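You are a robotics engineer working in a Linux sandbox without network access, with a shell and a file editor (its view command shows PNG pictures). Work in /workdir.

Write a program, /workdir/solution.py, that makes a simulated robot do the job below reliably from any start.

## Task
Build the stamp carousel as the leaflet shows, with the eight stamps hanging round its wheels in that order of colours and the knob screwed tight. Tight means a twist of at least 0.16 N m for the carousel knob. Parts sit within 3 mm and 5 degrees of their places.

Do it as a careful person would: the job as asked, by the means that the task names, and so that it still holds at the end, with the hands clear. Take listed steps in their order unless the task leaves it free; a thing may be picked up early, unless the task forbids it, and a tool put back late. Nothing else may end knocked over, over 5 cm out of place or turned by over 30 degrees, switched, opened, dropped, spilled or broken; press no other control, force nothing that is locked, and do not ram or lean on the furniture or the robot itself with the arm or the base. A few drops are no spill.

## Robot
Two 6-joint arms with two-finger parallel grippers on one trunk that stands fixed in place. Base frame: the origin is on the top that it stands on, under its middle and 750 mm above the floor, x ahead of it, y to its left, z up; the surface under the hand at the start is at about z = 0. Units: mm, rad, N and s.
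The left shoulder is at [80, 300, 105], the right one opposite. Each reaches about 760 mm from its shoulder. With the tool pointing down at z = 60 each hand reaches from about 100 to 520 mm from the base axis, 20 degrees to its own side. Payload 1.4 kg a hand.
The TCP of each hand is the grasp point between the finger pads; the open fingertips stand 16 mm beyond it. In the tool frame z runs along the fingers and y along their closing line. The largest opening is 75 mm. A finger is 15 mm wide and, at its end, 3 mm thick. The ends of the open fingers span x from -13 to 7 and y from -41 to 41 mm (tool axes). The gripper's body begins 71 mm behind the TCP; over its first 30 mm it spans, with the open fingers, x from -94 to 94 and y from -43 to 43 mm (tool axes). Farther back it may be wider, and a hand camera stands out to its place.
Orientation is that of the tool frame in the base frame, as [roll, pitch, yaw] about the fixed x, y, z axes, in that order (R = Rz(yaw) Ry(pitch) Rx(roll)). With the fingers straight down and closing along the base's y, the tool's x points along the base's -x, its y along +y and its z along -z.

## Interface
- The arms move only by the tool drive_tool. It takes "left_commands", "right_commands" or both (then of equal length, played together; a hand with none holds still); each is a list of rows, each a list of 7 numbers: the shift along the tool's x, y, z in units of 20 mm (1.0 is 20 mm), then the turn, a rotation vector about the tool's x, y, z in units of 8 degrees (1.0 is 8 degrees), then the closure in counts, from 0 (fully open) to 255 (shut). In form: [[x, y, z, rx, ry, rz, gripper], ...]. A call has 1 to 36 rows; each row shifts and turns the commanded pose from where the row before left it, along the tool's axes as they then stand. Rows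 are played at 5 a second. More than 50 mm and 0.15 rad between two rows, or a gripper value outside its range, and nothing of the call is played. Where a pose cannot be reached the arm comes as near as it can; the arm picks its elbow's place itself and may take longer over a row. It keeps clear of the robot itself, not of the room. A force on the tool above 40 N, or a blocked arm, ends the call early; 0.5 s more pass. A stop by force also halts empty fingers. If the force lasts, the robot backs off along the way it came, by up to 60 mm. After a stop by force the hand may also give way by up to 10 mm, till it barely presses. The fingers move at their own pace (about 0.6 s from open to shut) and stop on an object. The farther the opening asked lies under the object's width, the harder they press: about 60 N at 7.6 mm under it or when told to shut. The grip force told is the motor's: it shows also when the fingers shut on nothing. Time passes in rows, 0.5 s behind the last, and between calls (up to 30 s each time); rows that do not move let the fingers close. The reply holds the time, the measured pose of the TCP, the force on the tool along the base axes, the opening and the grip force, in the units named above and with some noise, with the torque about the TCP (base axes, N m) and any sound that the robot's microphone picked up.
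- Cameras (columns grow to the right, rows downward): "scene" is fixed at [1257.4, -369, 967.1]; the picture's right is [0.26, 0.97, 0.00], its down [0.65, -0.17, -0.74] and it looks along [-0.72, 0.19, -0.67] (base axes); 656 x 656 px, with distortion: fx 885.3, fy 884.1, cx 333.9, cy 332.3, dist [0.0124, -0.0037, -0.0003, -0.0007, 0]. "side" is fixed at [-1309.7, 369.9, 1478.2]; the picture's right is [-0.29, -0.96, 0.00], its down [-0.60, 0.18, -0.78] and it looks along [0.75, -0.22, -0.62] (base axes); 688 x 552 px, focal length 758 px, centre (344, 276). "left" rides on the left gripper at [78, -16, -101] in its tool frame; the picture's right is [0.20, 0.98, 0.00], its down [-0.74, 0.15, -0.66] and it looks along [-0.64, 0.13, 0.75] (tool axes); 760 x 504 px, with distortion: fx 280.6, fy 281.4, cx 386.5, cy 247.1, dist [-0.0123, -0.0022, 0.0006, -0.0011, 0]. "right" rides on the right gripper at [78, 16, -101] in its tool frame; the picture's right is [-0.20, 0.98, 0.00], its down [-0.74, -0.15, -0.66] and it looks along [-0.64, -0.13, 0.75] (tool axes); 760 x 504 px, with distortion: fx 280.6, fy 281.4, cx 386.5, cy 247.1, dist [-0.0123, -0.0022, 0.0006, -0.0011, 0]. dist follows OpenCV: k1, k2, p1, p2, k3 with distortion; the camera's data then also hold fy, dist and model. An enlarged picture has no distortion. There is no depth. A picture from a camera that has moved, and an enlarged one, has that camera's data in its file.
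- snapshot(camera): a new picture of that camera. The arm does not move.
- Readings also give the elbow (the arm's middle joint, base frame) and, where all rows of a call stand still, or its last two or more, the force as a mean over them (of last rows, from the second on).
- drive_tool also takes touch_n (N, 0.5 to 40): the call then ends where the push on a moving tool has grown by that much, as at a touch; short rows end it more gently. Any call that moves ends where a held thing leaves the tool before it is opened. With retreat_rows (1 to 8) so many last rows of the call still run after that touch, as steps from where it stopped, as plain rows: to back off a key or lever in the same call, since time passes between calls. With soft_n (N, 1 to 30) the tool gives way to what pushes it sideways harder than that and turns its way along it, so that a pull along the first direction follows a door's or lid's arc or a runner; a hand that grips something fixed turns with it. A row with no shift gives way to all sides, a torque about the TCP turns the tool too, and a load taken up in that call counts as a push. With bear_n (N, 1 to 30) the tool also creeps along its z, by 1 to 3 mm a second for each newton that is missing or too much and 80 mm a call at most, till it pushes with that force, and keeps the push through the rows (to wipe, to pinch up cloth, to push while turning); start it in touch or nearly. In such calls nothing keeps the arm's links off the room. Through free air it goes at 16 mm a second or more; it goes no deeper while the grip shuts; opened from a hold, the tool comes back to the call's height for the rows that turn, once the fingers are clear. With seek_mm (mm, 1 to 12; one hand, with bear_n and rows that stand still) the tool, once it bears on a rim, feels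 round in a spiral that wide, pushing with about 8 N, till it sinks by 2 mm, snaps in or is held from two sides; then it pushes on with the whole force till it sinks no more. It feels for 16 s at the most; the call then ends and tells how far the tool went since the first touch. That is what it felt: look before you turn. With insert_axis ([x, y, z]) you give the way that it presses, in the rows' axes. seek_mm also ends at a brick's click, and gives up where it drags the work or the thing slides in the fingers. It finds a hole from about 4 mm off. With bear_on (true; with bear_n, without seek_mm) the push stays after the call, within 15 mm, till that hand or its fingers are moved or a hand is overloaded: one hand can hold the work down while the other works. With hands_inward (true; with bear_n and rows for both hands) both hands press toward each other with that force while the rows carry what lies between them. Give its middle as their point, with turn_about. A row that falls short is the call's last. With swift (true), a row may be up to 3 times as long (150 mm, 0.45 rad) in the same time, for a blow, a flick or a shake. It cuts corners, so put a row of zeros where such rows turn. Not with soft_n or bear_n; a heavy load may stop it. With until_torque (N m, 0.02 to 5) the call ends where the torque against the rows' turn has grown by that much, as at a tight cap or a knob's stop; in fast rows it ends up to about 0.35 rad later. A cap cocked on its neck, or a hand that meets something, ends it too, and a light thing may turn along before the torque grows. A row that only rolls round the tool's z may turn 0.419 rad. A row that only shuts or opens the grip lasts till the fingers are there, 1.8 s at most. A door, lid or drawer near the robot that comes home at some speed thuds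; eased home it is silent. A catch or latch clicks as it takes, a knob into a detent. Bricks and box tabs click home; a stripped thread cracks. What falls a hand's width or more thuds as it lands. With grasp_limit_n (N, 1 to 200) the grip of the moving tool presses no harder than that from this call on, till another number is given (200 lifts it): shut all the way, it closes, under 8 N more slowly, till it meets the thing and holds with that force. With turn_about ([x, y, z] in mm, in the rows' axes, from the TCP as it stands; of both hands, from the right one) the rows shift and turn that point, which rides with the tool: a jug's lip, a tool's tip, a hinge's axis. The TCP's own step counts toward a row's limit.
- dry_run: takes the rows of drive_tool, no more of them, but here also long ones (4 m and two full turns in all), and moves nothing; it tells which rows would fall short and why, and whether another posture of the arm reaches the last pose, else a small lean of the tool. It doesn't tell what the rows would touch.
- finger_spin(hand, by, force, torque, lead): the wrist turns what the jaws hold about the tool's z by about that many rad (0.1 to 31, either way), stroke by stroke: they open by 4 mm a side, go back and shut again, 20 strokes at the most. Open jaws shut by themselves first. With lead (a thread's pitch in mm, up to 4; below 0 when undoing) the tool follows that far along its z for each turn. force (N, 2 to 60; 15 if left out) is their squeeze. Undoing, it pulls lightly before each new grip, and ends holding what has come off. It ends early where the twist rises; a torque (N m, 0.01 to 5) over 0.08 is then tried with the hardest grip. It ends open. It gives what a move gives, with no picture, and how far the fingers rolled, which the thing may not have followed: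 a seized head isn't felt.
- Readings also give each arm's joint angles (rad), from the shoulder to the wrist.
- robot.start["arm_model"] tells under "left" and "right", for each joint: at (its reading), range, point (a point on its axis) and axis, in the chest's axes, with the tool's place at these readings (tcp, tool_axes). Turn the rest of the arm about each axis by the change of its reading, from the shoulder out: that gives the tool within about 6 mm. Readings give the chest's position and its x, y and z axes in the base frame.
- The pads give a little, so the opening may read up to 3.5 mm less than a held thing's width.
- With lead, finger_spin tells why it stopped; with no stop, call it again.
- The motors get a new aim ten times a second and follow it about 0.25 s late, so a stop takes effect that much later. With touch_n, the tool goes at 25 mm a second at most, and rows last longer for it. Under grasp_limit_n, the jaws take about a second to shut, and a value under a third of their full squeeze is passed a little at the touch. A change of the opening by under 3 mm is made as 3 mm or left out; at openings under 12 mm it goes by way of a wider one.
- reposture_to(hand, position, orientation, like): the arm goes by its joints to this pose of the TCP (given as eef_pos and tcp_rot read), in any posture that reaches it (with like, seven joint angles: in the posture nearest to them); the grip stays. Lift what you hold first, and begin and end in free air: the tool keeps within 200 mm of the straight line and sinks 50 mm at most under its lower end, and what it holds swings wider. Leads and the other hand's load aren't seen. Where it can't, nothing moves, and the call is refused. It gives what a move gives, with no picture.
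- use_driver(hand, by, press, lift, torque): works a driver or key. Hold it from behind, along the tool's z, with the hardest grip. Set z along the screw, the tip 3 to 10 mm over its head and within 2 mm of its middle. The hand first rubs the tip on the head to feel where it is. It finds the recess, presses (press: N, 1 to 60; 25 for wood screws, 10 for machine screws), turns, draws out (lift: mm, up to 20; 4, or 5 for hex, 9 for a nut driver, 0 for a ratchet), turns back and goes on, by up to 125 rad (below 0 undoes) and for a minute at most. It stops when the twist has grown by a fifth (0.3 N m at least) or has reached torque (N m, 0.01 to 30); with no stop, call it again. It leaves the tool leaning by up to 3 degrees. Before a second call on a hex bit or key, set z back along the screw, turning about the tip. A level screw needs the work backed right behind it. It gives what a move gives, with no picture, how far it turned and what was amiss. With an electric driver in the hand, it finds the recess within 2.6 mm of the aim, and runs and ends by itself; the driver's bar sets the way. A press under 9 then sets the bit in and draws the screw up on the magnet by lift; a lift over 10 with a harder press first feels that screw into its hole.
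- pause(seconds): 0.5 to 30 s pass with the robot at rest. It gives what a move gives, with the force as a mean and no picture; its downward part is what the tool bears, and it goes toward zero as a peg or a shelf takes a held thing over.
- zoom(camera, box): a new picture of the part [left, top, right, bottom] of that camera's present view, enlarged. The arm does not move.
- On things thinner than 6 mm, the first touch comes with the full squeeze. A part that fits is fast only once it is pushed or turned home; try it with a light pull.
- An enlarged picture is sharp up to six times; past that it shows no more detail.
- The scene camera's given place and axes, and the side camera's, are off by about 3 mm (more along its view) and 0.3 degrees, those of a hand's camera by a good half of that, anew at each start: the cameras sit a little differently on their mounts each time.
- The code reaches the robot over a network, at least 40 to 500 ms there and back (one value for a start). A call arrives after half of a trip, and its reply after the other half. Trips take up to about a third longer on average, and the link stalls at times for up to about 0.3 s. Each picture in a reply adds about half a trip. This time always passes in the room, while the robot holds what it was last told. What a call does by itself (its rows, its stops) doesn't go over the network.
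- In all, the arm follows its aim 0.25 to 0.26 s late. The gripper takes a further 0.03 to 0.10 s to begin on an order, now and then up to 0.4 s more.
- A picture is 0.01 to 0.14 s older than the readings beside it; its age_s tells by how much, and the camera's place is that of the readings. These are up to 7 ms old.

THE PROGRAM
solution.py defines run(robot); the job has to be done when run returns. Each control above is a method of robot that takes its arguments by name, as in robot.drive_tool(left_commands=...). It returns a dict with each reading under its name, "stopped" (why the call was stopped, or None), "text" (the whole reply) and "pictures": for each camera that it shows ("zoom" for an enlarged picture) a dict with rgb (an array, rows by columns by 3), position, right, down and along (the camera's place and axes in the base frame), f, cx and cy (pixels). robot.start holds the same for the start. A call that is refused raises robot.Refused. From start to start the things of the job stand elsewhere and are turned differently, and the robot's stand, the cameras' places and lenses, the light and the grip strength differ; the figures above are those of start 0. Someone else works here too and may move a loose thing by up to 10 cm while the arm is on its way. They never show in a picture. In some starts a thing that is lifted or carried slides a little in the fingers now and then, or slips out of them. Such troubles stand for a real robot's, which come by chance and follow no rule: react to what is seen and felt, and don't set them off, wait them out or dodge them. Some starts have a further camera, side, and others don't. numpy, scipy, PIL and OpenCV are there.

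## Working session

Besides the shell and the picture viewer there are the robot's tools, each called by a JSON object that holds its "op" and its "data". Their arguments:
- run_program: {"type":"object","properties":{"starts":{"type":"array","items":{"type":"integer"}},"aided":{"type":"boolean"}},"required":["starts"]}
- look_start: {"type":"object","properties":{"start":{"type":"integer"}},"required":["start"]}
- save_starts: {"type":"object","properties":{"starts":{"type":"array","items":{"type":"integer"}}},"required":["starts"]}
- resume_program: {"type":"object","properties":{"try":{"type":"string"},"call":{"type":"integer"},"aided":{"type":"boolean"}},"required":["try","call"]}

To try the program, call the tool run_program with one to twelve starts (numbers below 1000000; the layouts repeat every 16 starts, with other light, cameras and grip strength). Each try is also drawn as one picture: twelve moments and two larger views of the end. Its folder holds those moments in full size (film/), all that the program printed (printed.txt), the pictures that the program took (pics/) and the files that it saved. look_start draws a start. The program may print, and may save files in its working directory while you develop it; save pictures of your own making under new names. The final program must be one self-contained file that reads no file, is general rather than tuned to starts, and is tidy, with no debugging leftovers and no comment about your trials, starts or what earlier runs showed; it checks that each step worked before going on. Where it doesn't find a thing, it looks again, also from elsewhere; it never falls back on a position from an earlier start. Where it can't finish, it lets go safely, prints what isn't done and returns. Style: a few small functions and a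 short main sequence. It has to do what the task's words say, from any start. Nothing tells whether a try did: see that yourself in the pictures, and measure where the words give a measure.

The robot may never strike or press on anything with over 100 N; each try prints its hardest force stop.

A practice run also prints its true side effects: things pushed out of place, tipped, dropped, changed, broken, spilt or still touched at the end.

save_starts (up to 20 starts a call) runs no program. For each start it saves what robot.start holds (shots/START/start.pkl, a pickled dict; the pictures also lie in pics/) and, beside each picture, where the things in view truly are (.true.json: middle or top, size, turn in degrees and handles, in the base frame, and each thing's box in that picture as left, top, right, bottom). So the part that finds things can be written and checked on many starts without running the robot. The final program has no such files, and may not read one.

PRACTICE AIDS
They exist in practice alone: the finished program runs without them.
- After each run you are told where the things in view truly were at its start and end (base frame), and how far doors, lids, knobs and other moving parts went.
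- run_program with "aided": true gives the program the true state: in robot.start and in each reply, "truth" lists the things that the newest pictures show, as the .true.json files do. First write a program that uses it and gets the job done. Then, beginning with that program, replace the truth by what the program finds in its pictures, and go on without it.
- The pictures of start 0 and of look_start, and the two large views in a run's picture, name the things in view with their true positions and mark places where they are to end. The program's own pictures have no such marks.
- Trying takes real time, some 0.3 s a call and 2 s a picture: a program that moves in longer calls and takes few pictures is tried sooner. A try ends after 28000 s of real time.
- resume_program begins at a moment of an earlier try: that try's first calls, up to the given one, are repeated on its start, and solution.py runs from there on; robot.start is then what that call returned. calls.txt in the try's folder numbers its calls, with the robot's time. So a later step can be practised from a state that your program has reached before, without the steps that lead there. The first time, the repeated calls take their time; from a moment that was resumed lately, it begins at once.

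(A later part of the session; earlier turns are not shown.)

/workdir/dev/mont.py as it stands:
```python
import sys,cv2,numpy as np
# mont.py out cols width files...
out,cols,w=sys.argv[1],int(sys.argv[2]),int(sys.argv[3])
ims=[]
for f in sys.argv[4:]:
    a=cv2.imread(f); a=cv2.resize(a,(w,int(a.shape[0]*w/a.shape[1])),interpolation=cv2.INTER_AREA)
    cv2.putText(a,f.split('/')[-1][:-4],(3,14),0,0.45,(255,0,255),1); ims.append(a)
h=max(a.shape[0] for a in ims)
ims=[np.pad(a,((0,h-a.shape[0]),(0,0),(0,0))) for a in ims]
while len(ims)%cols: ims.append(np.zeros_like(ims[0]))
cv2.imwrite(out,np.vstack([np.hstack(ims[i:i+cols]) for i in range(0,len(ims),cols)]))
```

```bash
cd /workdir && cat src/80_act.py src/85_knob.py src/55_calibrate.py; grep -n "told_mount\|\.zoom(" src/*.py
```

```text
# ---------------------------------------------------------------- handling the parts

def draw_near(cell, grasp, part):
    """Brings the open hand to where its approach begins, and looks."""
    arm = grasp.arm
    arm.opening = grasp.opening()
    travel(cell, arm, arm.joints(backed(grasp.pose(part), grasp.stand_off())))
    spot(cell, arm, part, 6)


def take(cell, grasp, part):
    """Brings the fingers round the part, looking on the way, and shuts them."""
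    arm = grasp.arm
    arm.glide(backed(grasp.pose(part), 0.8 * grasp.stand_off()))
    with arm.way_out(arm.goal, opening=grasp.opening()):
        arm.creep(backed(grasp.pose(part), 32), step=14, tolerance=3)
        spot(cell, arm, part, 2.5)
        arm.creep(grasp.pose(part), step=6, tolerance=1)
        spot(cell, arm, part, 1.5)
        if norm((grasp.pose(part) - arm.pose())[:3, 3]) > 1.6:
            arm.creep(grasp.pose(part), tolerance=1)
        arm.grip(0, grasp.hold.squeeze)
        debug("gripped", arm.name, arm.gap, grasp.width(), arm.reply[arm.name + "_gripper_force"], "off", apply(inv(arm.pose()), grasp.pose(part)[:3, 3]))  # DEBUG
        if not -5 < arm.gap - grasp.width() < (6 if grasp.roll else 2.5):
            raise Trouble("the fingers did not shut on the part")
    held = part.moved(inv(arm.pose()))
    arm.held, arm.grasp = held.moved(frame(p=-held.at(grasp.hold.height)[1] * Y)), grasp


def can_take(cell, grasp, part):
    """Whether the robot's own check lets the arm go to the part and lift it."""
    arm, pose = grasp.arm, grasp.pose(part)
    poses = backed(pose, grasp.stand_off()), backed(pose, -3), grasp.lifts(pose, part, cell.loose)[-1]
    stops = [arm.joints(p, -0.02) for p in poses]
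    if any(q is None for q in stops):
        return False
    return arm.can_pass(Space(cell, arm).route(stops[0], grasp.opening()) + stops[1:])


def pick(cell, grasp, part):
    """Whether the part is lifted; seen from near by, the grasp may turn out not to suit it."""
    arm, other = grasp.arm, grasp.arm.other
    swept = np.vstack([arm.balls(arm.joints(pose), OPEN) for pose, _, _ in grasp.stops(part)])
    if gap_between(swept, other.balls(other.q, OPEN)) < 70:
        travel(cell, other, other.away)
    if not can_take(cell, grasp, part):
        return False
    axis = part.pose[:3, 2]
    draw_near(cell, grasp, part)
    if (axis @ part.pose[:3, 2] < 0.9 or pick_cost(Space(cell, arm, [part]), grasp, part) > grasp.cost + 20
            or not can_take(cell, grasp, part)):
        return False
    take(cell, grasp, part)
    for pose, step in zip(grasp.lifts(arm.goal, part, cell.loose), (4, 7, 15)):
        arm.glide(pose, step=step)
    cell.loose.remove(part)
    cell.taken.append(part)
    look_at_load(arm)
    return True


def post_watch(cell, arm):
    """Brings the other arm back to its perch."""
    if abs(arm.other.aim - arm.other.perch).max() > 0.01:
        travel(cell, arm, arm.perch)
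        travel(cell, arm.other, arm.other.perch)


def let_go(arm, spare=10):
    arm.grip(arm.grasp.width() + spare)
    part, arm.held = arm.load()[0], None
    return part


def hand_over(cell, giver, place):
    """Passes the held part to the other arm, which takes it by its other end."""
    travel(cell, giver, giver.perch)
    plan = handover_plan(cell, giver.grasp, giver.load()[0], place)
    if not plan:
        raise Trouble("no way to hand the part over")
    _, shown, taking = plan
    travel(cell, giver, giver.joints(giver.grasp.pose(shown)))
    look_at_load(giver)
    part = giver.load()[0]
    draw_near(cell, taking, part)
    take(cell, taking, part)
    let_go(giver)
    giver.glide(backed(giver.goal, 60))
    taking.arm.glide(backed(taking.arm.goal, 30))
    travel(cell, giver, giver.perch)
    look_at_load(taking.arm)
    return taking.arm


def turn_at(arm, place):
    """How the held part is best turned at its place."""
    if not (plan := place.plan(arm.grasp, arm.held)):
        raise Trouble("the part's place is out of reach")
    return plan[1]


def thread(cell, arm, place):
    """Puts the held part over the rod's threaded end, from where it slides down by itself."""
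    turn = turn_at(arm, place)

    def over(height):
        return spun(place.at(ROD_TOP + height), turn) @ inv(arm.held.pose)

    travel(cell, arm, arm.joints(over(25)))
    with arm.way_out(over(25)):
        for look in range(14):
            measure(cell, arm, place.at(ROD_TOP)[:3, 3], 1.5 if look else 4)
            *aside, height = apply(inv(place.at(ROD_TOP)), arm.load()[0].at(0))
            debug("over the rod", np.array([*aside, height]), (inv(place.at(0)) @ arm.load()[0].pose)[:2, 2] / DEG)  # DEBUG
            if height < -5 and norm(aside) < 2.5:
                held, part = arm.held, let_go(arm, 4)
                arm.grip(0)
                if arm.gap < arm.grasp.width() - 5:
                    break
                debug("STUCK on the rod", arm.gap)  # DEBUG
                arm.held = held
                arm.glide(over(0))
            elif height < 8 and norm(aside) < (min(1.1 + 0.15 * look, 1.8) if height > -2 else 2.5):
                arm.creep(over(-8), step=3, tolerance=9, gain=np.array([0.8, 0.8, 0.3]))
            else:
                arm.creep(over(4), step=5, tolerance=0.7)
        else:
            raise Trouble("the part does not go over the rod")
    arm.grip(arm.grasp.opening())
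    return replace(part, pose=spun(place.seat(), bearing((inv(place.seat()) @ part.pose)[:, 0])))


def hang(cell, arm, place):
    """Slides the held stamp into its slot and lowers it into the seat."""
    turn = turn_at(arm, place)

    def at(out, up):
        return spun(place.at(out, up), turn) @ inv(arm.held.pose)

    travel(cell, arm, arm.joints(at(50, 15)))
    with arm.way_out(at(50, 13)):
        for out, reach in ((29, 4), (19, 1.5)):
            measure(cell, arm, place.at(0, 46)[:3, 3], reach)
            debug("before the slot", apply(inv(place.seat()), arm.load()[0].at(40)) - 40 * Z)  # DEBUG
            arm.creep(at(out, 8), step=5, tolerance=0.8)
        arm.creep(at(10, 8), step=4, tolerance=9)
        for _ in range(3):
            arm.creep(at(0, 7), step=3.5, tolerance=1.5, gain=0.5)
            measure(cell, arm, place.at(0, 46)[:3, 3])
            out, aside, _ = apply(inv(place.seat()), arm.load()[0].at(40))
            debug("in the slot", out, aside, _ - 40, arm.miss())  # DEBUG
            if -3.5 < out < 1.5 and abs(aside) < 3:
                break
        else:
            raise Trouble("the stamp did not go into its slot")
        arm.creep(at(0, 2), step=3, tolerance=2, gain=0.5)
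    return replace(let_go(arm), pose=place.seat())


def put_down(cell, arm):
    """Puts the held part back as it was, or stands it where another was taken from (tubes stand on pegs)."""
    space, options, last = Space(cell, arm), [], cell.taken[-1]
    rests = [(frame(p=[*p.middle()[:2], p.floor()]), p.floor()) for p in cell.taken if p.shape is not TUBE]
    for (rest, floor), turn in product([(last.pose, last.floor()), *rests], np.arange(0, 360, 20) * DEG):
        pose = spun(rest, turn) @ inv(arm.held.pose)
        way_out = [(backed(pose, way), arm.grasp.opening(), None) for way in (0, 50)]
        options.append((space.cost([(shifted(pose, 30 * Z), arm.gap, arm.held), *way_out], floor), pose))
    if not (best := cheapest(options)):
        raise Trouble("no place to put the part down")
    travel(cell, arm, arm.joints(shifted(best[1], 30 * Z)))
    arm.creep(shifted(best[1], -3 * Z), tolerance=9, gain=np.array([0.8, 0.8, 0.3]))
    cell.loose.append(let_go(arm))
    arm.glide(backed(arm.goal, 50))
    travel(cell, arm, arm.perch)


def fetch(cell, places):
    """Picks up the handiest of the loose parts that have a place under their name; returns the arm that holds it."""
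    for _ in range(30):
        wanted = [part for part in cell.loose if part.name in places]
        plan = cheapest((*plan, part) for part in wanted if (plan := plan_for(cell, part, places[part.name])))
        if not plan:
            cell.tried = []
            raise Trouble(f"{', '.join(places)}: not to be {'reached' if wanted else 'seen'}")
        _, grasp, part = plan
        debug("plan", part.name, plan[0], grasp.arm.name, (grasp.hold.height, grasp.hold.width), grasp.tilt / DEG, grasp.turn / DEG, grasp.cramped)  # DEBUG
        cell.tried.append(grasp.pose(part))
        if not pick(cell, grasp, part):
            debug("REFUSED")  # DEBUG
            travel(cell, grasp.arm, grasp.arm.perch)
        post_watch(cell, grasp.arm)
        if cell.holder() and not grasp.roll:
            return grasp.arm
        if cell.holder():
            put_down(cell, grasp.arm)
    raise Trouble("no grasp suits the part")
# ---------------------------------------------------------------- the knob

KNOB_CAUGHT, KNOB_SEATED = 178.7, 172.5     # its heights when the thread has just taken it, and when it is home
TIGHT = 0.25                                # N m; with a margin for the torque reading


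def catch_thread(cell, arm, place):
    """Sets the knob on the rod and turns it with a light push, each time a little aside, till the thread takes it."""
    turn = turn_at(arm, place)

    def over(height, twirl, aside=0):
        return shifted(spun(place.at(ROD_TOP + height), turn + twirl * place.twirl), aside) @ inv(arm.held.pose)

    def sunk(reach=1.5):
        measure(cell, arm, place.at(ROD_TOP)[:3, 3], reach)
        debug("over the thread", apply(inv(place.at(ROD_TOP)), arm.load()[0].at(0)), (inv(place.at(0)) @ arm.load()[0].pose)[:2, 2] / DEG, arm.reply[arm.name + "_ft_force"])  # DEBUG
        *aside, height = apply(inv(place.seat()), arm.load()[0].at(0))
        return height < 1 and norm(aside) < 2

    travel(cell, arm, arm.joints(over(25, 0)))
    with arm.way_out(over(25, 0)):
        sunk(4)
        for attempt in range(10):
            aside = 0.4 * np.sqrt(attempt) * level(2.4 * attempt)
            arm.creep(over(5, 0), step=8, tolerance=3)
            for height in (4, 2):
                arm.creep(over(height, 1, aside), tolerance=0.6)
                sunk()
            for step, twirl in enumerate(np.linspace(0.9, -1, 12), 1):
                arm.glide(over(KNOB_CAUGHT - ROD_TOP, twirl, aside), np.array([0.8, 0.8, 0.2]))
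                if step % 3 == 0 and sunk():
                    return replace(let_go(arm), pose=place.seat())
        raise Trouble("the knob does not take the thread")


def widest_stroke(cell, knob):
    """The grasps, 10 degrees apart, along the widest clockwise stroke that an arm can make round the knob."""
    strokes = []

    def easy(space, grasp):
        q = grasp.arm.joints(grasp.pose(knob), 0.13)
        return q is not None and q[2] > 58 * DEG and space.cost([(grasp.pose(knob), grasp.opening(), None)]) < 25

    for arm, tilt in product(cell.arms, np.arange(25, 51, 5) * DEG):
        space = Space(cell, arm, [knob, cell.built[0]], (arm.other.perch, OPEN))
        facing = bearing(knob.at(0) - shoulder_axis(arm.side)) - bearing(knob.pose[:, 0])
        grasps = [Grasp(arm, KNOB.holds[0], tilt, facing - turn) for turn in np.arange(-90, 91, 10) * DEG]
        for free, run in groupby(grasps, lambda grasp: easy(space, grasp)):
            run = list(run)
            if free and np.isfinite(space.cost([(backed(run[len(run) // 2].pose(knob), 50), OPEN, None)])):
                strokes.append(run)
    if not strokes:
        raise Trouble("the knob is out of reach")
    return max(strokes, key=lambda run: len(run) - 8 * run[0].tilt)


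def wind(arm, knob, grasps, up=-1):
    """Takes the hand round the knob through the grasps, pressing down a little; yields the torque against each step."""
    for grasp in grasps:
        arm.glide(shifted(grasp.pose(knob), up * Z), np.array([0.6, 0.6, 0.3]))
        yield arm.reply[arm.name + "_ft_torque"][2]


def swing_round(arm, knob, grasps):
    """Takes the open hand round the knob, high enough to pass over the stamps."""
    arm.glide(shifted(arm.goal, 6 * Z))
    list(wind(arm, knob, grasps, up=6))


def knob_height(cell, arm, knob):
    """Looks how far down the rod the knob has got."""
    rod = OnRod(cell, 0)
    height = apply(inv(rod.seat()), measure(cell, arm, knob.middle(), 1.5, [knob])[0].at(0))[2]
    knob.pose = rod.at(height)
    return height


def turn_home(cell, stroke, knob):
    """Makes strokes till two in a row meet the twist that is asked for; squeezes harder where the fingers only slip."""
    arm, squeeze, tight, heights = stroke[0].arm, stroke[0].hold.squeeze, 0, []
    arm.creep(stroke[0].pose(knob), tolerance=1)
    friction = list(wind(arm, knob, stroke[1:]))
    for count in range(500 // len(stroke)):
        swing_round(arm, knob, stroke[-3::-4])
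        arm.creep(stroke[0].pose(knob), tolerance=1)
        if count % 3 == 0 or tight:
            heights.append(knob_height(cell, arm, knob))
            debug("knob height", count, heights[-1], squeeze, tight)  # DEBUG
            if tight and heights[-1] > KNOB_SEATED + 2.5:
                raise Trouble("the knob is stiff before it is home")
            if tight == 2:
                return
            if len(heights) > 2 and heights[-1] > heights[-3] - 0.5:
                squeeze = min(squeeze + 10, 55)
        arm.grip(0, squeeze)
        twists = (torque - idle for torque, idle in zip(wind(arm, knob, stroke[1:]), friction))
        twists = (debug("     twist", t) or t for t in twists)  # DEBUG
        tight = tight + 1 if any(t >= TIGHT for t in twists) else 0
        arm.grip(stroke[0].opening())
    raise Trouble("the knob does not get tight")


def screw_down(cell):
    """Brings the open fingers round the knob, turns it home and takes the hand away."""
    knob, = cell.fitted(KNOB.name)
    stroke = widest_stroke(cell, knob)
    arm, middle = stroke[0].arm, len(stroke) // 2
    debug("stroke", arm.name, stroke[0].tilt / DEG, len(stroke))  # DEBUG
    arm.opening = stroke[0].opening()
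    travel(cell, arm, arm.joints(backed(stroke[middle].pose(knob), 50)))
    measure(cell, arm, knob.middle(), 4)
    exits = stroke[middle].pose(knob), arm.goal
    with arm.way_out(*exits, opening=arm.opening):
        arm.creep(stroke[middle].pose(knob), step=10, tolerance=1.5)
        swing_round(arm, knob, stroke[middle::-3])
        turn_home(cell, stroke, knob)
    swing_round(arm, knob, stroke[:middle:2] + [stroke[middle]])
    arm.glide(backed(arm.goal, 50))
    travel(cell, arm, arm.perch)
    straighten(cell)
# ---------------------------------------------------------------- calibration

# Expected size and spread of an arm's errors: joint offsets, shift of its base, shift and turn of its camera.
ERROR_MEAN = np.r_[np.array([0, 0.3, -0.2, 0, 0, 0]) * DEG, np.zeros(9)]
ERROR_SIGMA = np.r_[np.array([0.4, 0.5, 0.4, 4, 2, 2.5]) * DEG, [30] * 3, 1.2, 1.2, 1.5, [0.2 * DEG] * 3]


def sighting(arm, view, foot):
    return arm, arm.q, apply(inv(view.pose), [foot.at(0), foot.at(ROD_TOP)])


def calibrate(arms, sightings):
    """Sets the arms' errors so that all sightings of the rod show one upright rod on the table; returns its place."""
    def misfits(x):
        gauge = []
        for arm, error in zip(arms, x[2:].reshape(2, -1) * ERROR_SIGMA + ERROR_MEAN):
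            arm.offsets, arm.shift, arm.mount = error[:6], error[6:9], arm.told_mount @ twist(error[9:], np.zeros(3))
            usual = tool([300, 300 * arm.side, 130], 0, 0)
            gauge += [*(arm.pose(inverse(arm.side, usual)) - usual)[:3, 3] / 4]
        rods = [apply(arm.pose(q) @ arm.mount, ends) - [[*x[:2], 0], [*x[:2], ROD_TOP]] for arm, q, ends in sightings]
        return np.r_[np.ravel(rods) / 1.5, x[2:], gauge]

    x = least_squares(misfits, np.r_[300, np.zeros(31)]).x
    worst = abs(misfits(x)[:6 * len(sightings)]).reshape(-1, 6).max(1)
    debug("calibrated", x[:2], worst, *(arm.offsets / DEG for arm in arms))  # DEBUG
    if worst.max() > 5 and len(sightings) > 2:
        del sightings[worst.argmax()]
        return calibrate(arms, sightings)
    return np.array([*x[:2], 0])
src/50_arm.py:21:        self.lens = robot.zoom(camera=name, box=[0, 0, *self.size.tolist()])["pictures"]["zoom"]
src/50_arm.py:22:        self.told_mount = self.mount = inv(forward(self.side, self.q)[0]) @ camera_pose(self.lens)
src/50_arm.py:172:        picture = self.robot.zoom(camera=self.name, box=[float(v) for v in box])["pictures"]["zoom"]
src/50_arm.py:173:        self.q = inverse(self.side, camera_pose(picture) @ inv(self.told_mount))
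src/50_arm.py:188:        return self.view(self.zoom([*low, *(low + span)]), local[:, 2].mean() + depth)
src/50_arm.py:193:        first, second = (self.zoom([x, 0, x + width, height]) for x in (0, width))
src/55_calibrate.py:17:            arm.offsets, arm.shift, arm.mount = error[:6], error[6:9], arm.told_mount @ twist(error[9:], np.zeros(3))
src/70_see.py:20:            view = arm.view(arm.zoom([0, 0, *arm.size]))
src/70_see.py:44:            view = arm.look(foot.box(20)) if known else arm.view(arm.zoom([0, 0, *arm.size]))
```

```bash
cd /workdir && cat src/60_plan.py
```

```text
# ---------------------------------------------------------------- planning

BOARD = 8           # height of the boards that the parts stand on


class Cell:
    """What stands where: the arms, the parts on the carousel (its foot first) and the loose ones."""

    def __init__(self, robot):
        self.arms = [Arm(robot, name) for name in SIDES]
        self.arms[0].other, self.arms[1].other = self.arms[::-1]
        self.built, self.loose = [], []
        self.taken = []         # the parts as they stood when they were picked up
        self.tried = []         # the tool poses of the grasps tried since a part was last fitted
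        self.visited = [[60, 340], [60, -340], [-30, 0]]
        self.survey_turns = cycle((0, 0.2, -0.2, 0.1, -0.1))
        self.slots = {}         # for each stamp's colour, where it is to hang

    def fitted(self, name):
        return [part for part in self.built if part.name == name]

    def holder(self):
        return next((arm for arm in self.arms if arm.held), None)

    def note_places(self):
        """Widens the work area to all parts; outside it stand the leaflet and other unknown things."""
        self.visited += [part.middle()[:2] + min(part.shape.radius, 40) * level(a)[:2]
                         for part in self.built + self.loose for a in np.arange(8) * np.pi / 4]


class Space:
    """The free space of one arm, with the other arm in a given posture."""

    def __init__(self, cell, arm, without=(), other_at=None):
        self.arm = arm
        self.parts = [p for p in cell.built + cell.loose if p not in without]
        self.blocks = np.vstack([STANDS, *(p.cylinders() for p in self.parts)])
        self.other = arm.other.balls(*(other_at or (arm.other.q, arm.other.gap)))
        self.sides = ConvexHull(cell.visited).equations

    def room(self, q, gap, held=None, floor=BOARD):
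        """The least distance from the arm and what it holds to anything else."""
        balls = self.arm.balls(q, gap)
        if held is not None:
            balls = np.vstack([balls, held.moved(self.arm.pose(q)).balls()])
        low = balls[:, 2] - balls[:, 3]
        outside = (balls[:, :2] @ self.sides[:, :2].T + self.sides[:, 2]).max(1) + balls[:, 3]
        from_shoulder = norm(balls[:, :2] - shoulder_axis(self.arm.side)[:2], axis=1) + balls[:, 3]
        known = np.maximum(35 + 0.4 * low - outside, np.minimum(low - 130, 260 + 0.4 * low - from_shoulder)).min()
        known = max(known, 12 * np.exp(min(known - 12, 0) / 45))
        fingers = 2 * len(FINGER)
        above = min(3 * (low[:fingers].min() - floor) + 3, low[fingers:].min() - 16 - min(floor, 0))
        return min(known, above, gaps_to(balls, self.blocks).min(), gap_between(balls, self.other))

    def cost(self, stops, floor=BOARD):
        """How awkward it is to pass through the stops (pose, gap, held); infinite where it can't be done."""
        postures = []
        for pose, _, _ in stops:
            postures.append(self.arm.joints(pose, 0.02))
            if postures[-1] is None:
                return np.inf
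        postures = np.array(postures)
        room = np.inf
        for q, (_, gap, held) in zip(postures, stops):
            room = min(room, self.room(q, gap, held, floor))
            if room < 2:
                return np.inf
        slack = min((postures - LOW).min(), (HIGH - postures).min(), (postures[:, 2].min() - 0.2) / 4)
        self.least = room, slack  # DEBUG
        return 100 / min(room, 30) + 0.4 / min(slack, 0.3) + (postures[:, 4:] ** 2).sum(1).max()

    def route(self, goal, gap, held=None):
        """Postures that lead to the goal with the most room, backing off and drawing the arm in as far as it helps."""
        arm, start = self.arm, self.arm.aim

        @cache
        def leg(a, b):
            path = np.linspace(a, b, int(abs(np.subtract(b, a)).max() / 0.05) + 2)
            near_end = np.minimum(abs(path - start).max(1), abs(path - goal).max(1))
            return min(self.room(q, gap, held) + max(0, 20 - 80 * d) for q, d in zip(path, near_end)), len(path)

        def rating(stops):
            rooms, lengths = zip(*(leg(tuple(a), tuple(b)) for a, b in zip(stops, stops[1:])))
            return min(*rooms, 35) - 0.04 * sum(lengths), min(rooms)

        def way_out(q):
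            vias = [arm.joints(backed(shifted(arm.pose(q), up * Z), back), 0.02)
                    for up, back in product((0, 50, 110), (0, 50, 100))]
            vias += [q - [*turns, 0, 0, 0] for turns in product((-0.15, 0, 0.15), (0, 0.17), (0, 0.25))]
            vias = [q] + [via for via in vias if via is not None and arm.allows(via, 0)]
            return max(([q, via, np.r_[q[0], AWAY[1:]]] for via in vias), key=rating)[1:]

        stops = [start, goal]
        if rating(stops)[1] < 35:
            vias = way_out(start) + way_out(goal)[::-1]
            stops = max(([start, *compress(vias, used), goal] for used in product((0, 1), repeat=4)), key=rating)
        debug("route", self.arm.name, len(stops) - 1, rating(stops)[1])  # DEBUG
        if rating(stops)[1] < 5:
            raise Trouble("no free way for the arm")
        return stops[1:]


@dataclass
class Grasp:
    """How a hand takes a part: at which of its holds, tilted from its axis and turned about it."""
    arm: Arm
    hold: Hold
    tilt: float
    turn: float = 0
    cramped: bool = False       # for want of room or reach: by the fingertips, and with shorter ways in and out
    roll: float = 0             # a rolled hand reaches farther, but its hold is only good for bringing the part nearer
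    cost: float = 0

    def pose(self, part):
        x, y, depth = self.hold.on_pads
        at_axis = spun(part.pose, self.turn) @ tool(self.hold.height * Z, 0, self.tilt)
        return spun(at_axis, self.roll) @ frame(p=(-x, -y, -max(depth, 12 * self.cramped)))

    def stand_off(self):
        """How far behind the grasp the hand begins its approach."""
        return 55 if self.cramped else 80

    def held(self, part):
        return part.moved(inv(self.pose(part)))

    def width(self):
        return self.hold.width

    def opening(self):
        return self.hold.width + self.hold.spare

    def stops(self, part):
        return [(backed(self.pose(part), way), self.opening(), None) for way in np.linspace(0, self.stand_off(), 4)]

    def fits(self, part):
        """Whether the shut fingers keep off the part's wider pieces."""
        wider = [c for c in self.held(part).cylinders() if c[6] > self.width() / 2 + 1]
        return not wider or gaps_to(hand_balls(self.arm.side, self.width()), np.array(wider)).min() > 0.5

    def suits(self, place):
        """Whether the part in the fingers can be fitted as it is held."""
        held = self.arm.held
        return self.hold == held.shape.holds[0] and 0 <= self.tilt < 65 * DEG and place.plan(self, held)

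    def lifts(self, pose, part, others):
        """The way on with the part: at first up if it stands, as it may be on a peg, and away from what it touches."""
        if part.upright():
            ways = ((12, 0), (27, 0), (60, 60)) if self.cramped else ((15, 0), (35, 0), (75, 40))
        else:
            ways = ((8, 5), (10, 30), (10, self.stand_off() - 10))
        stamps = [p for p in others if p.shape is STAMP and part.shape.slots]
        touched = [p for p in stamps if norm(p.at(15) - part.at(0)) < part.shape.radius + 22]
        away = sum(unit((part.middle() - p.middle()) * [1, 1, 0]) for p in touched)
        return [backed(shifted(pose, up * (Z + 0.7 * away)), back) for up, back in ways]


def pick_cost(space, grasp, part):
    """How awkward it is to take the part from the table so; a hidden part or a makeshift grasp costs more."""
    pose = grasp.pose(part)
    if pose[2, 2] > -0.4:
        return np.inf
    _, low, high = grasp.lifts(pose, part, space.parts)
    held = grasp.held(part)
    lifts = [(low, grasp.width(), held if part.upright() and not grasp.cramped else None), (high, grasp.width(), held)]
    cost = space.cost(grasp.stops(part) + lifts, part.floor())
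    if np.isfinite(cost):
        eye = (backed(pose, 35) @ grasp.arm.mount)[:3, 3]
        cost += 8 * np.any([other.hides(part.spine(), eye) for other in space.parts], axis=0).mean()
        cost += 3 * max(0, 4 - grasp.arm.told_room(pose))
    return cost + 15 * grasp.cramped


def table_grasps(cell, part, hold, tilts, rolls=(0,)):
    """The grasps by which an arm can lift the part, cheapest first; those that were tried before cost more."""
    turns = np.arange(0, 360, 10) * DEG
    if part.lying():
        turns = bearing(part.pose[2]) + np.add.outer((0, 180), range(-24, 25, 8)).ravel() * DEG
    found = []
    for cramped in (False, True):
        finer = (0, 1.7 * DEG, 3.3 * DEG) if cramped and part.upright() else (0,)
        for arm in cell.arms:
            space = Space(cell, arm, [part], (arm.other.away, OPEN))
            styles = (Grasp(arm, hold, tilt + more, 2 * more, cramped, roll)
                      for tilt, more, roll in product(tilts, finer, rolls))
            for grasp in (replace(s, turn=s.turn + turn) for s in styles if s.fits(part) for turn in turns):
                if (worn := sum(likeness(grasp.pose(part), pose) for pose in cell.tried)) < 1.5:
                    grasp.cost = pick_cost(space, grasp, part) + 20 * worn
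                    found += [grasp] if np.isfinite(grasp.cost) else []
        if len(found) > 15:
            break
    return sorted(found, key=lambda g: g.cost)


def cheapest(options):
    """The (cost, ...) with the least cost, or None if none can be done."""
    return min((o for o in options if np.isfinite(o[0])), key=lambda o: o[0], default=None)


class OnRod:
    """The place of a part that goes over the rod and comes to rest at a height."""
    tilts = np.arange(15, 61, 5) * DEG

    def __init__(self, cell, height, twirl=0.0, slot_over=None):
        self.cell, self.height = cell, height
        self.twirl = twirl              # the hand must be free to twirl the part so far
        self.slot_over = slot_over      # a wheel is turned, if it can be, so that a slot lies over this stamp

    def at(self, height):
        return backed(self.cell.built[0].pose, -height)

    def seat(self):
        return self.at(self.height)

    def plan(self, grasp, held):
        """(cost, turn about the rod) for a part held so."""
        space = Space(self.cell, grasp.arm, self.cell.built[:1], (grasp.arm.other.perch, OPEN))

        def cost(turn):
            high = spun(self.at(ROD_TOP + 25), turn) @ inv(held.pose)
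            lows = [spun(self.at(max(ROD_TOP - 10, self.height)), turn + more) @ inv(held.pose)
                    for more in {-self.twirl, self.twirl}]
            stops = [(backed(low, way), grasp.opening(), None) for low in lows for way in (0, 50)]
            return space.cost([(high, grasp.width(), held), *stops]) + 4 * grasp.tilt

        if self.slot_over:
            first = bearing(apply(inv(self.seat()), self.slot_over.middle()))
            turns = first + np.linspace(0, 2 * np.pi, held.shape.slots, endpoint=False)
            if plan := cheapest((cost(turn) - 40, turn) for turn in turns):
                return plan
        return cheapest((cost(turn), turn) for turn in np.arange(0, 360, 10) * DEG)


class InSlot:
    """The place of a stamp in one of a wheel's slots."""
    tilts = np.arange(0, 51, 10) * DEG

    def __init__(self, cell, wheel, slot):
        self.cell, self.wheel, self.slot = cell, wheel, slot

    def at(self, out, up):
        mouth = spun(self.wheel.pose, 2 * np.pi * self.slot / self.wheel.shape.slots)
        return mouth @ frame(p=(self.wheel.shape.radius - 18 + out, 0, DISC - 46.4 + up))

    def seat(self):
        return self.at(0, 0)

    def plan(self, grasp, held):
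        """(cost, turn about the stamp's axis) for a stamp held so."""
        space = Space(self.cell, grasp.arm, (), (grasp.arm.other.perch, OPEN))

        def cost(turn):
            inside, *entering, before = (spun(self.at(*way), turn) @ inv(held.pose)
                                         for way in ((0, 8), (15, 8), (30, 8), (50, 15)))
            way_in = [(pose, grasp.width(), None) for pose in entering] + [(before, grasp.width(), held)]
            way_out = [(backed(inside, way), grasp.width() + 10, None) for way in (0, 30, 60)]
            return space.cost(way_out + way_in)

        return cheapest((cost(turn), turn) for turn in np.arange(0, 360, 10) * DEG)


def direct_plan(cell, part, place):
    """(cost, grasp) by which one arm takes the part from the table to its place."""
    if not part.upright():
        return None
    best = {}
    for grasp in table_grasps(cell, part, part.shape.holds[0], place.tilts):
        best.setdefault((grasp.arm.name, grasp.tilt, grasp.turn if part.shape.slots else 0), grasp)
    plans = [(grasp, place.plan(grasp, grasp.held(part))) for grasp in best.values()]
    return cheapest((grasp.cost + plan[0], grasp) for grasp, plan in plans if plan)


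def meetings(cell, giving, part):
    """Poses of the part in which the giving arm can hold out its free end, with their costs."""
    space = Space(cell, giving.arm, [part], (giving.arm.other.perch, OPEN))
    slopes = (-55, -90, -125) if giving.hold == part.shape.holds[0] else (15, 55, 90)
    found = []
    for x, y, z, slope, aside in product((200, 280), (-50, 50), (170, 250), slopes, (-35, 0, 35)):
        R = rot((aside - 90 * giving.arm.side) * DEG * Z) @ rot(slope * DEG * Y)
        for turn in np.arange(0, 360, 30) * DEG:
            shown = Part(part.shape, spun(frame(R, (x, y, z)), turn))
            pose = giving.pose(shown)
            stops = [(pose, giving.opening(), giving.held(part)), (backed(pose, 60), giving.opening(), None)]
            found.append((space.cost(stops) + z / 100, shown))
    return sorted((o for o in found if np.isfinite(o[0])), key=lambda o: o[0])


def takings(cell, giving, part, place):
    """(cost, grasp) of the other arm's best ways to hold the part: to fit it or, by its other end, to hand it back."""
    taker, holds = giving.arm.other, part.shape.holds
    if giving.hold != holds[0]:
        grasps = [Grasp(taker, holds[0], tilt) for tilt in place.tilts]
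        plans = [place.plan(grasp, grasp.held(part)) for grasp in grasps]
    else:
        grasps = [Grasp(taker, hold, tilt * DEG) for hold in holds[1:2] for tilt in (-140, -115, 105, 120)]
        plans = [grasp.fits(part) and handover_plan(cell, grasp, part, place) for grasp in grasps]
    return sorted(((plan[0], grasp) for plan, grasp in zip(plans, grasps) if plan), key=lambda o: o[0])[:3]


def handover_plan(cell, giving, part, place):
    """(cost, where the part is shown, grasp) by which the other arm takes it over on the way to its place."""
    uses, options = takings(cell, giving, part, place), []
    for cost, shown in meetings(cell, giving, part)[:40] if uses else ():
        space = Space(cell, giving.arm.other, [part], (giving.arm.joints(giving.pose(shown)), giving.width() + 4))
        for (use, grasp), turn in product(uses, np.arange(0, 360, 30) * DEG):
            taking = replace(grasp, turn=turn)
            options.append((cost + use + space.cost(taking.stops(shown)), shown, taking))
    return cheapest(options)


def indirect_plan(cell, part, place, holds):
    """(cost, grasp) by which one arm takes a part at one of these holds to hand it over."""
    tilts = np.arange(-180, 180, 5) * DEG
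    grasps = [grasp for hold in holds for grasp in table_grasps(cell, part, hold, tilts)]
    tried = {}
    for giving in sorted(grasps, key=lambda g: g.cost):
        if tried.setdefault((giving.arm.name, giving.hold, giving.tilt // (30 * DEG)), giving) is giving:
            if plan := handover_plan(cell, giving, part, place):
                return giving.cost + plan[0], giving


def far_plan(cell, part):
    """(cost, grasp) by which an arm gets at a standing part that is otherwise beyond its reach."""
    tilts, rolls = np.arange(45, 61, 5) * DEG, np.array([-42, -28, 28, 42]) * DEG
    grasps = table_grasps(cell, part, part.shape.holds[0], tilts, rolls) if part.upright() else []
    return cheapest((grasp.cost + 100, grasp) for grasp in grasps)


def plan_for(cell, part, place):
    """(cost, grasp) for taking the part to its place, or None."""
    holds = part.shape.holds
    return (direct_plan(cell, part, place) or indirect_plan(cell, part, place, holds[1:])
            or indirect_plan(cell, part, place, holds[:1]) or far_plan(cell, part))


def vantage(arm, point, heading, back):
    """A posture that aims the tool down at the point from about that far back, or None."""
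    for more, height, nearer in product(range(0, 30, 3), (260, 300), (0, 30, 60)):
        tilt = np.arctan2(back - nearer, height) + more * DEG
        q = arm.joints(tool(point - (back - nearer) * level(heading) + height * Z, heading, tilt), 0.05)
        if q is not None:
            return q


def perch_for(arm, foot):
    """A drawn-in posture from which the arm's camera watches the carousel."""
    way = foot.at(0) - shoulder_axis(arm.side)
    postures = [np.array([bearing(way), -42 * DEG, 102 * DEG, pitch, 0, 0]) for pitch in np.arange(50, 86, 2) * DEG]
    return max(postures, key=lambda q: unit(foot.at(0) - arm.pose(q)[:3, 3]) @ arm.pose(q)[:3, 2])
```

```bash
cd /workdir && grep -n "TROUBLE\|stopped\|^plan\|gripped\|=== state" runs/055_start4014/debug.txt | cut -c1-260 | head -70
```

```text
55:=== state 01 call 64 time 90.8 131.8 real 168
56:plan tube 15.14 right (45, 18) 40.0 100.0 False
66:gripped right 16.4 18 24.5 off [-0.54  0.72 -0.36]
85:=== state 02 call 112 time 90.8 223.1 real 250
86:plan large wheel 12.89 right (17, 24) 35.0 70.0 False
97:gripped right 23.0 24 25.1 off [0.63 0.25 0.1 ]
117:=== state 03 call 168 time 280.6 310.0 real 337
118:plan yellow 16.79 left (59, 24) 50.0 300.0 False
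127:gripped left 23.0 24 24.3 off [-0.86 -0.32 -0.4 ]
129:stopped left [ 0.37  0.79 -0.24 -0.3   0.35  0.6 ] ['time: 363.2', "left joints allow a turn about the tool's z of: [2.793, -1.745]", 'heard: thud', 'stopped in row 5 (left hand): the held thing left the tool; the commanded pose is now the measured one']
130:TROUBLE the left arm was stopped: the part slipped out of its fingers 186
131:=== state trouble0 call 186 time 363.2 310.0 real 531
173:plan blue 17.74 left (59, 24) 50.0 290.0 False
183:gripped left 23.0 24 25.1 off [-1.29  0.74 -0.48]
204:=== state 04 call 292 time 557.2 460.1 real 795
205:plan red 18.99 right (59, 24) 50.0 30.0 False
214:gripped right 22.6 24 23.9 off [ 1.04 -1.72  0.39]
235:=== state 05 call 345 time 557.2 645.2 real 913
236:plan green 18.9 right (59, 24) 50.0 20.0 False
246:gripped right 22.6 24 24.7 off [-0.43  0.59  0.33]
267:=== state 06 call 403 time 557.2 739.7 real 1036
268:plan black 33.2 left (28, 9) 105.0 0.14 False
279:gripped left 7.8 9 24.6 off [ 2.2  -1.72  1.32]
292:gripped right 22.6 24 24.7 off [ 1.12 -0.36 -1.06]
314:=== state 07 call 492 time 840.0 886.9 real 1244
315:plan yellow 36.59 left (28, 9) 105.0 4.22 False
324:TROUBLE a part is not where it was 509
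325:=== state trouble1 call 509 time 920.3 886.9 real 1287
365:plan yellow 31.55 left (9, 30) 130.0 0.24 False
375:gripped left 28.9 30 24.7 off [ 0.05  0.42 -0.25]
386:gripped right 22.6 24 25.6 off [-0.17 -0.05 -0.65]
408:=== state 08 call 636 time 1118.1 1157.1 real 1516
409:plan tube 21.56 right (45, 18) 55.0 0.0 False
419:gripped right 17.2 18 24.9 off [ 3.92 -0.11  2.02]
449:=== state 09 call 706 time 1118.1 1245.6 real 1592
450:plan small wheel -26.01 right (17, 24) 40.0 320.0 False
459:gripped right 23.0 24 24.9 off [ 2.62 -0.31 -0.93]
477:=== state 10 call 749 time 1118.1 1307.0 real 1647
478:plan purple 16.61 right (59, 24) 30.0 0.0 False
487:gripped right 23.0 24 24.4 off [-1.39  1.01 -0.84]
508:=== state 11 call 799 time 1118.1 1402.6 real 1751
509:plan white 17.69 right (59, 24) 40.0 10.0 False
519:gripped right 22.6 24 25.0 off [-1.57 -0.66 -0.61]
540:=== state 12 call 858 time 1118.1 1484.0 real 1828
541:plan orange 35.32 right (9, 30) -95.0 -187.83 False
551:gripped right 28.9 30 24.5 off [ 1.2  -1.92 -0.18]
565:gripped left 22.6 24 24.1 off [-0.71 -0.89 -0.11]
587:=== state 13 call 942 time 1613.5 1569.2 real 1956
588:plan knob 21.91 right (16, 28) 40.0 0.0 False
598:gripped right 26.1 28 23.9 off [0.25 1.24 0.19]
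623:=== state 14 call 1009 time 1613.5 1701.8 real 2083
```

```bash
cd /workdir && sed -n 315,366p runs/055_start4014/debug.txt | cut -c1-260 | grep -v "^route"; ls runs/055_start4014/dbg | sed -n 1,400p | grep -n "0\?50[0-9]\|0\?49[0-9]"
```

```text
plan yellow 36.59 left (28, 9) 105.0 4.22 False
spot left [0.81 0.37] [-2.56 -0.6  -5.05] in hand [-7.1   1.53 99.03] [0.74]
  crept 2 2 [ 0.71  0.23 -0.3 ]
spot left [0.79] [ 0.59 -0.14  0.11] in hand [-4.89  4.22 44.03] [0.71]
  crept 5 6 [-0.1   0.06  0.35]
spot left [0.41] [ 2.15 -0.47  0.5 ] in hand [-5.21  4.76 10.85] [0.63]
TROUBLE a part is not where it was 509
=== state trouble1 call 509 time 920.3 886.9 real 1287
carousel [-4  4  0] 1.14
measure right [0.87 0.83 0.   0.  ] [3.92] [ 2.  -4.1 -2.4 -0.4  0.7  0. ] [ 4.   1.2 -3.8  0.8 -0.3 -1.1]
   truth carousel[352, -30, 91]t0y152 spacer[352, -29, 46]t0y129 large[352, -29, 84]t0y-84 urgent[398, -56, 65]t3y1 shipped[391, 6, 65]t0y-37 checked[330, 19, 65]t0y-55 void[341, -81, 65]t0y-158
measure right [0.88 0.86 0.   0.  ] [-0.13] [ 0.  -0.9 -1.7 -0.3  0.6 -0. ] [ 1.4  2.6 -4.4  0.8 -0.2 -1.1]
   truth carousel[352, -30, 91]t0y152 spacer[352, -29, 46]t0y129 large[352, -29, 84]t0y-84 urgent[398, -56, 65]t3y1 shipped[391, 6, 65]t0y-37 checked[330, 19, 65]t0y-55 void[341, -81, 65]t0y-158
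   CHECK blue 1.0 0.8 [ 0.53  0.42 -0.32] [-0.23  0.47 -0.16]
   CHECK red 0.86 0.95 [-0.2  -0.39 -0.08] [-0.82 -0.15 -0.15]
   CHECK green 0.82 0.83 [0.13 0.5  0.25] [ 0.07 -0.73 -0.16]
   CHECK black 0.93 0.94 [ 0.32 -0.11  0.13] [ 0.2  -1.08 -0.16]
candidates 22.0 (0, np.float64(11.0)) [0.96 0.26 0.31 0.09 0.22 0.2 ]
candidates 69.0 (0, np.float64(34.5)) [0.92 0.95 0.37 0.35 0.19 0.31 0.24 0.41 0.33]
candidates 69.0 (1.631882850614698, 13.8) [0.86 0.49 0.91 0.5  0.33 0.1  0.16 0.22 0.25 0.22 0.19 0.33 0.29 0.35]
candidates 55.0 (0, np.float64(27.5)) [1.   0.28 0.17 0.14 0.17 0.19]
candidates 24.0 (0, np.float64(12.0)) [0.99 0.62 0.2  0.28 0.2  0.27]
found small wheel [ 573.45 -133.3    14.86] [0. 0. 1.] 0.96
found white [ 386.97 -264.96   41.64] [-0.  0.  1.] 0.95
found purple [ 478.63 -267.84   41.83] [-0.  0.  1.] 0.92
found yellow [75.72 46.18 20.16] [-0.33 -0.94 -0.05] 0.91
found orange [ 64.51 -56.5   16.82] [-0.72 -0.69 -0.06] 0.86
found tube [ 711.23 -227.25   28.82] [-0.  0.  1.] 1.0
found knob [ 594.67 -262.08   15.41] [0. 0. 1.] 0.99
plan yellow 31.55 left (9, 30) 130.0 0.24 False
```

```bash
cd /workdir && ls runs/055_start4014/dbg | head -5; ls runs/055_start4014/dbg | wc -l; ls runs/055_start4014/dbg | grep -n spot | sed -n 18,32p; cat src/99_debug.py | sed -n 1,78p
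```

```text
001_first_sight.jpg
002_first_sight.jpg
003_bearings.jpg
004_bearings.jpg
005_bearings.jpg
263
92:092_spot.jpg
102:102_spot.jpg
103:103_spot.jpg
104:104_spot.jpg
107:107_spot.jpg
108:108_spot.jpg
109:109_spot.jpg
119:119_spot.jpg
120:120_spot.jpg
121:121_spot.jpg
138:138_spot.jpg
139:139_spot.jpg
140:140_spot.jpg
143:143_spot.jpg
144:144_spot.jpg
import pickle, time, os
np.set_printoptions(precision=2, suppress=True, linewidth=170)
_LOG = []


def debug(*a, quiet=False):
    with open("debug.txt", "a") as f:
        print(*[round(float(x), 2) if isinstance(x, (float, np.floating)) else x for x in a], file=f)


def draw(view, parts, name=None, in_front=(), im=None, col=(255, 0, 255)):
    if im is None:
        im = view.rgb[..., ::-1].copy()
        im[~view.mask] = im[~view.mask] * 0.8 + [40, 0, 0]
    for part in parts:
        for u in view.px(view.outline(part, [*parts, *in_front], 5)[0]) if part else ():
            cv2.circle(im, tuple(int(x * 16) for x in u), 12, col, -1, cv2.LINE_AA, 4)
    if name:
        os.makedirs("dbg", exist_ok=True)
        _LOG.append(name)
        cv2.imwrite(f"dbg/{len(_LOG):03d}_{name.replace(' ', '_')}.jpg", im)
    return im


def near_foot(reply):
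    """The truth of what is on or near the carousel."""
    ts = reply.get("truth") or []
    foot = [t for t in ts if "foot" in t["name"]]
    return " ".join(f"{t['name'].split()[0]}{[int(v) for v in t['centre']]}t{t.get('tilt')}y{t['yaw']:.0f}" for t in ts if foot and norm(np.subtract(t["centre"], foot[0]["centre"])[:2]) < 110 and "board" not in t["name"])


class Counted:
    """The robot, with its calls counted and its newest truth kept."""

    def __init__(self, robot, first=0):
        self.robot, self.start, self.calls, self.last = robot, robot.start, first, robot.start
        self.Refused = robot.Refused

    def __getattr__(self, name):
        def call(**kw):
            self.calls += 1
            reply = getattr(self.robot, name)(**kw)
            if reply.get("pictures"):
                self.last = reply
            if name == "drive_tool":
                for line in reply["text"].splitlines():
                    if "sound" in line or "heard" in line or "microphone" in line:
                        debug("SOUND", self.calls, line)
            return reply
        return call


def save_state(cell, tag):
    robot = cell.arms[0].robot
    shapes = {id(globals()[n]): n for n in ("FOOT", "TUBE", "STAMP", "KNOB", "LARGE_WHEEL", "SMALL_WHEEL")}
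    enc = lambda p: p and (shapes[id(p.shape)], p.pose, p.name, p.colour)
    arms = [{**{k: v for k, v in vars(a).items() if k not in ("robot", "other", "held", "grasp", "reply", "lens")}, "held": enc(a.held),
             "lens": {k: v for k, v in a.lens.items() if k != "rgb"},
             "grasp": a.grasp and (vars(a.grasp.hold), a.grasp.tilt, a.grasp.turn, a.grasp.cramped)} for a in cell.arms]
    pickle.dump((arms, [enc(p) for p in cell.built], [enc(p) for p in cell.loose], cell.visited, [enc(p) for p in cell.taken], {n: (s.wheel.name, s.slot) for n, s in cell.slots.items()}), open(f"state_{tag}.pkl", "wb"))
    debug("=== state", tag, "call", getattr(robot, "calls", None), "time", cell.arms[0].reply["time"], cell.arms[1].reply["time"], "real", round(time.time() - _T0))


def load_state(robot, path):
    arms, built, loose, visited, *more = pickle.load(open(path, "rb"))
    dec = lambda e: e and Part(globals()[e[0]], e[1], e[2] or globals()[e[0]].name, e[3])
    cell = Cell.__new__(Cell)
    cell.arms, cell.built, cell.loose, cell.visited = [Arm.__new__(Arm) for a in arms], [dec(e) for e in built], [dec(e) for e in loose], visited
    cell.taken, cell.survey_turns = [dec(e) for e in more[0]] if more else [], cycle((0.2, -0.2, 0.1, -0.1, 0))
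    cell.tried = []
    cell.slots = {n: InSlot(cell, cell.fitted(w)[0], k) for n, (w, k) in more[1].items()} if more else {}
    for a, d, o in zip(cell.arms, arms, cell.arms[::-1]):
        a.lead, a.adrift = np.zeros(6), False
        vars(a).update(d, robot=robot, other=o, held=dec(d["held"]), grasp=d["grasp"] and Grasp(a, Hold(*list(d["grasp"][0].values())[:5]), *d["grasp"][1:]), reply={"time": 0})
    return cell


_T0 = time.time()
```

```bash
cd /workdir && python3 dev/mont.py /tmp/m.png 3 1800 runs/055_start4014/dbg/119_spot.jpg runs/055_start4014/dbg/120_spot.jpg runs/055_start4014/dbg/121_spot.jpg
```

```text
(no output)
```

View /tmp/m.png

```text
read_image /tmp/m.png failed: ret.returncode=1, ret.stderr=b'convert: the picture is 5400x1196 pixels; each side may be at most 4096\n'
```

```bash
cd /workdir && python3 dev/mont.py /tmp/m.png 3 600 runs/055_start4014/dbg/119_spot.jpg runs/055_start4014/dbg/120_spot.jpg runs/055_start4014/dbg/121_spot.jpg
```

```text
(no output)
```

View /tmp/m.png

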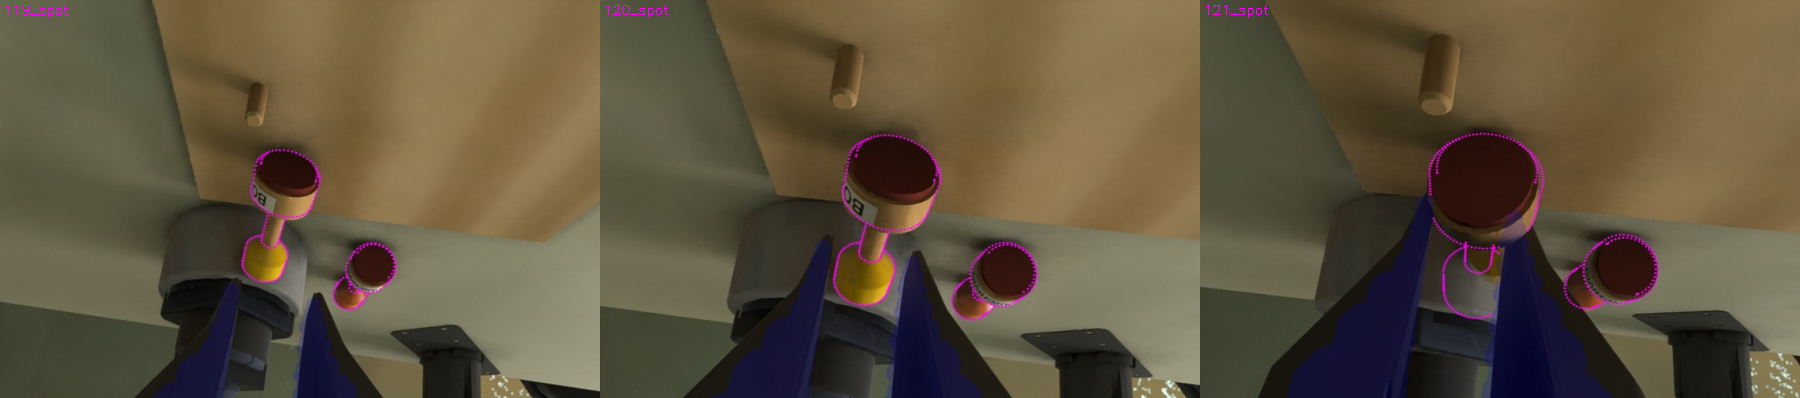

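```bash
cd /workdir && grep -n "TROUBLE\|stopped\|^plan\|gripped\|=== state" runs/055_start4006/debug.txt | cut -c1-420 | tail -22; grep -n "STANDS" src/*.py | head; sed -n 1,97p src/20_body.py | grep -n -A8 "^STANDS"
```

```text
393:gripped left 22.8 24 22.4 off [0.45 0.65 0.27]
418:=== state 12 call 630 time 800.0 741.7 real 1051
419:plan white 17.22 right (59, 24) 30.0 0.0 False
428:gripped right 22.8 24 23.3 off [-1.26 -0.21 -1.07]
449:=== state 13 call 678 time 800.0 846.8 real 1110
450:plan knob 45.14 right (2.5, 15.6) -140.0 0.0 False
459:gripped right 14.1 15.6 22.5 off [ 0.06  0.74 -0.3 ]
470:gripped left 27.0 28 23.6 off [ 1.13  0.57 -1.79]
512:TROUBLE the part in the fingers is not to be made out 791
513:=== state trouble0 call 791 time 970.3 912.1 real 1307
561:TROUBLE the part in the fingers is not to be made out 865
562:=== state trouble1 call 865 time 1035.9 982.6 real 1422
572:stopped left [ 0.27 -0.    1.86 -2.73  0.08  0.25] ['time: 1054.4', "left hand out of reach, approached as far as the arm can: row 1 (row 1: the arm would meet the robot's body; short by 5.0 mm and 0.0 rad)", "left joints allow a turn about the tool's z of: [0.0, -1.396]"]
573:stopped left [-0.13 -0.02  1.76 -2.41 -0.15 -0.14] ['time: 1055.1', "left hand out of reach, approached as far as the arm can: row 1 (row 1: the arm would meet the robot's body; short by 7.0 mm and 0.017 rad)", "left joints allow a turn about the tool's z of: [0.0, -1.396]"]
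574:stopped left [-0.16  0.12  1.98 -2.75 -0.17 -0.17] ['time: 1055.9', "left hand out of reach, approached as far as the arm can: row 1 (row 1: the arm would meet the robot's body; short by 10.0 mm and 0.017 rad)", "left joints allow a turn about the tool's z of: [0.0, -1.396]"]
575:stopped left [-0.15  0.25  2.25 -3.14 -0.17 -0.17] ['time: 1056.6', "left hand out of reach, approached as far as the arm can: row 1 (row 1: the arm would meet the robot's body; short by 11.0 mm and 0.0 rad)", "left joints allow a turn about the tool's z of: [0.0, -1.396]"]
577:stopped left [-12.95  -6.17  -5.62  19.43  -6.98 -13.78] ['time: 1058.7', "left hand out of reach, approached as far as the arm can: row 1 (row 1: the arm would meet the robot's body; short by 11.0 mm and 0.017 rad)", "left joints allow a turn about the tool's z of: [0.0, -1.396]"]
578:TROUBLE the left arm was stopped: it fell short 886
579:=== state trouble2 call 886 time 1058.7 1047.5 real 1452
613:plan knob 21.82 right (16, 28) 35.0 70.0 False
623:gripped right 27.0 28 22.3 off [ 2.66 -0.14 -0.27]
650:=== state 14 call 995 time 1182.9 1215.3 real 1595
src/20_body.py:80:STANDS = np.array([cylinder(frame(), 47, 0, 55), cylinder(frame(), 38, 55, 115),
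src/50_arm.py:76:        return gaps_to(placed(told, hand_balls(self.side, OPEN)), STANDS[3:]).min()
src/60_plan.py:37:        self.blocks = np.vstack([STANDS, *(p.cylinders() for p in self.parts)])
80:STANDS = np.array([cylinder(frame(), 47, 0, 55), cylinder(frame(), 38, 55, 115),
81-                   cylinder(frame(p=(-10, 0, 0)), 32, 115, 900)]
82-                  + [cylinder(frame(p=(60, y, 0)), *size)
83-                     for y in (300, -300) for size in ((40, 0, 50), (52, 50, 140))])
84-
85-
86-def gaps_to(balls, cylinders):
87-    """Distance from each ball to each cylinder, negative where they overlap."""
88-    offset = balls[:, None, :3] - cylinders[:, :3]
```

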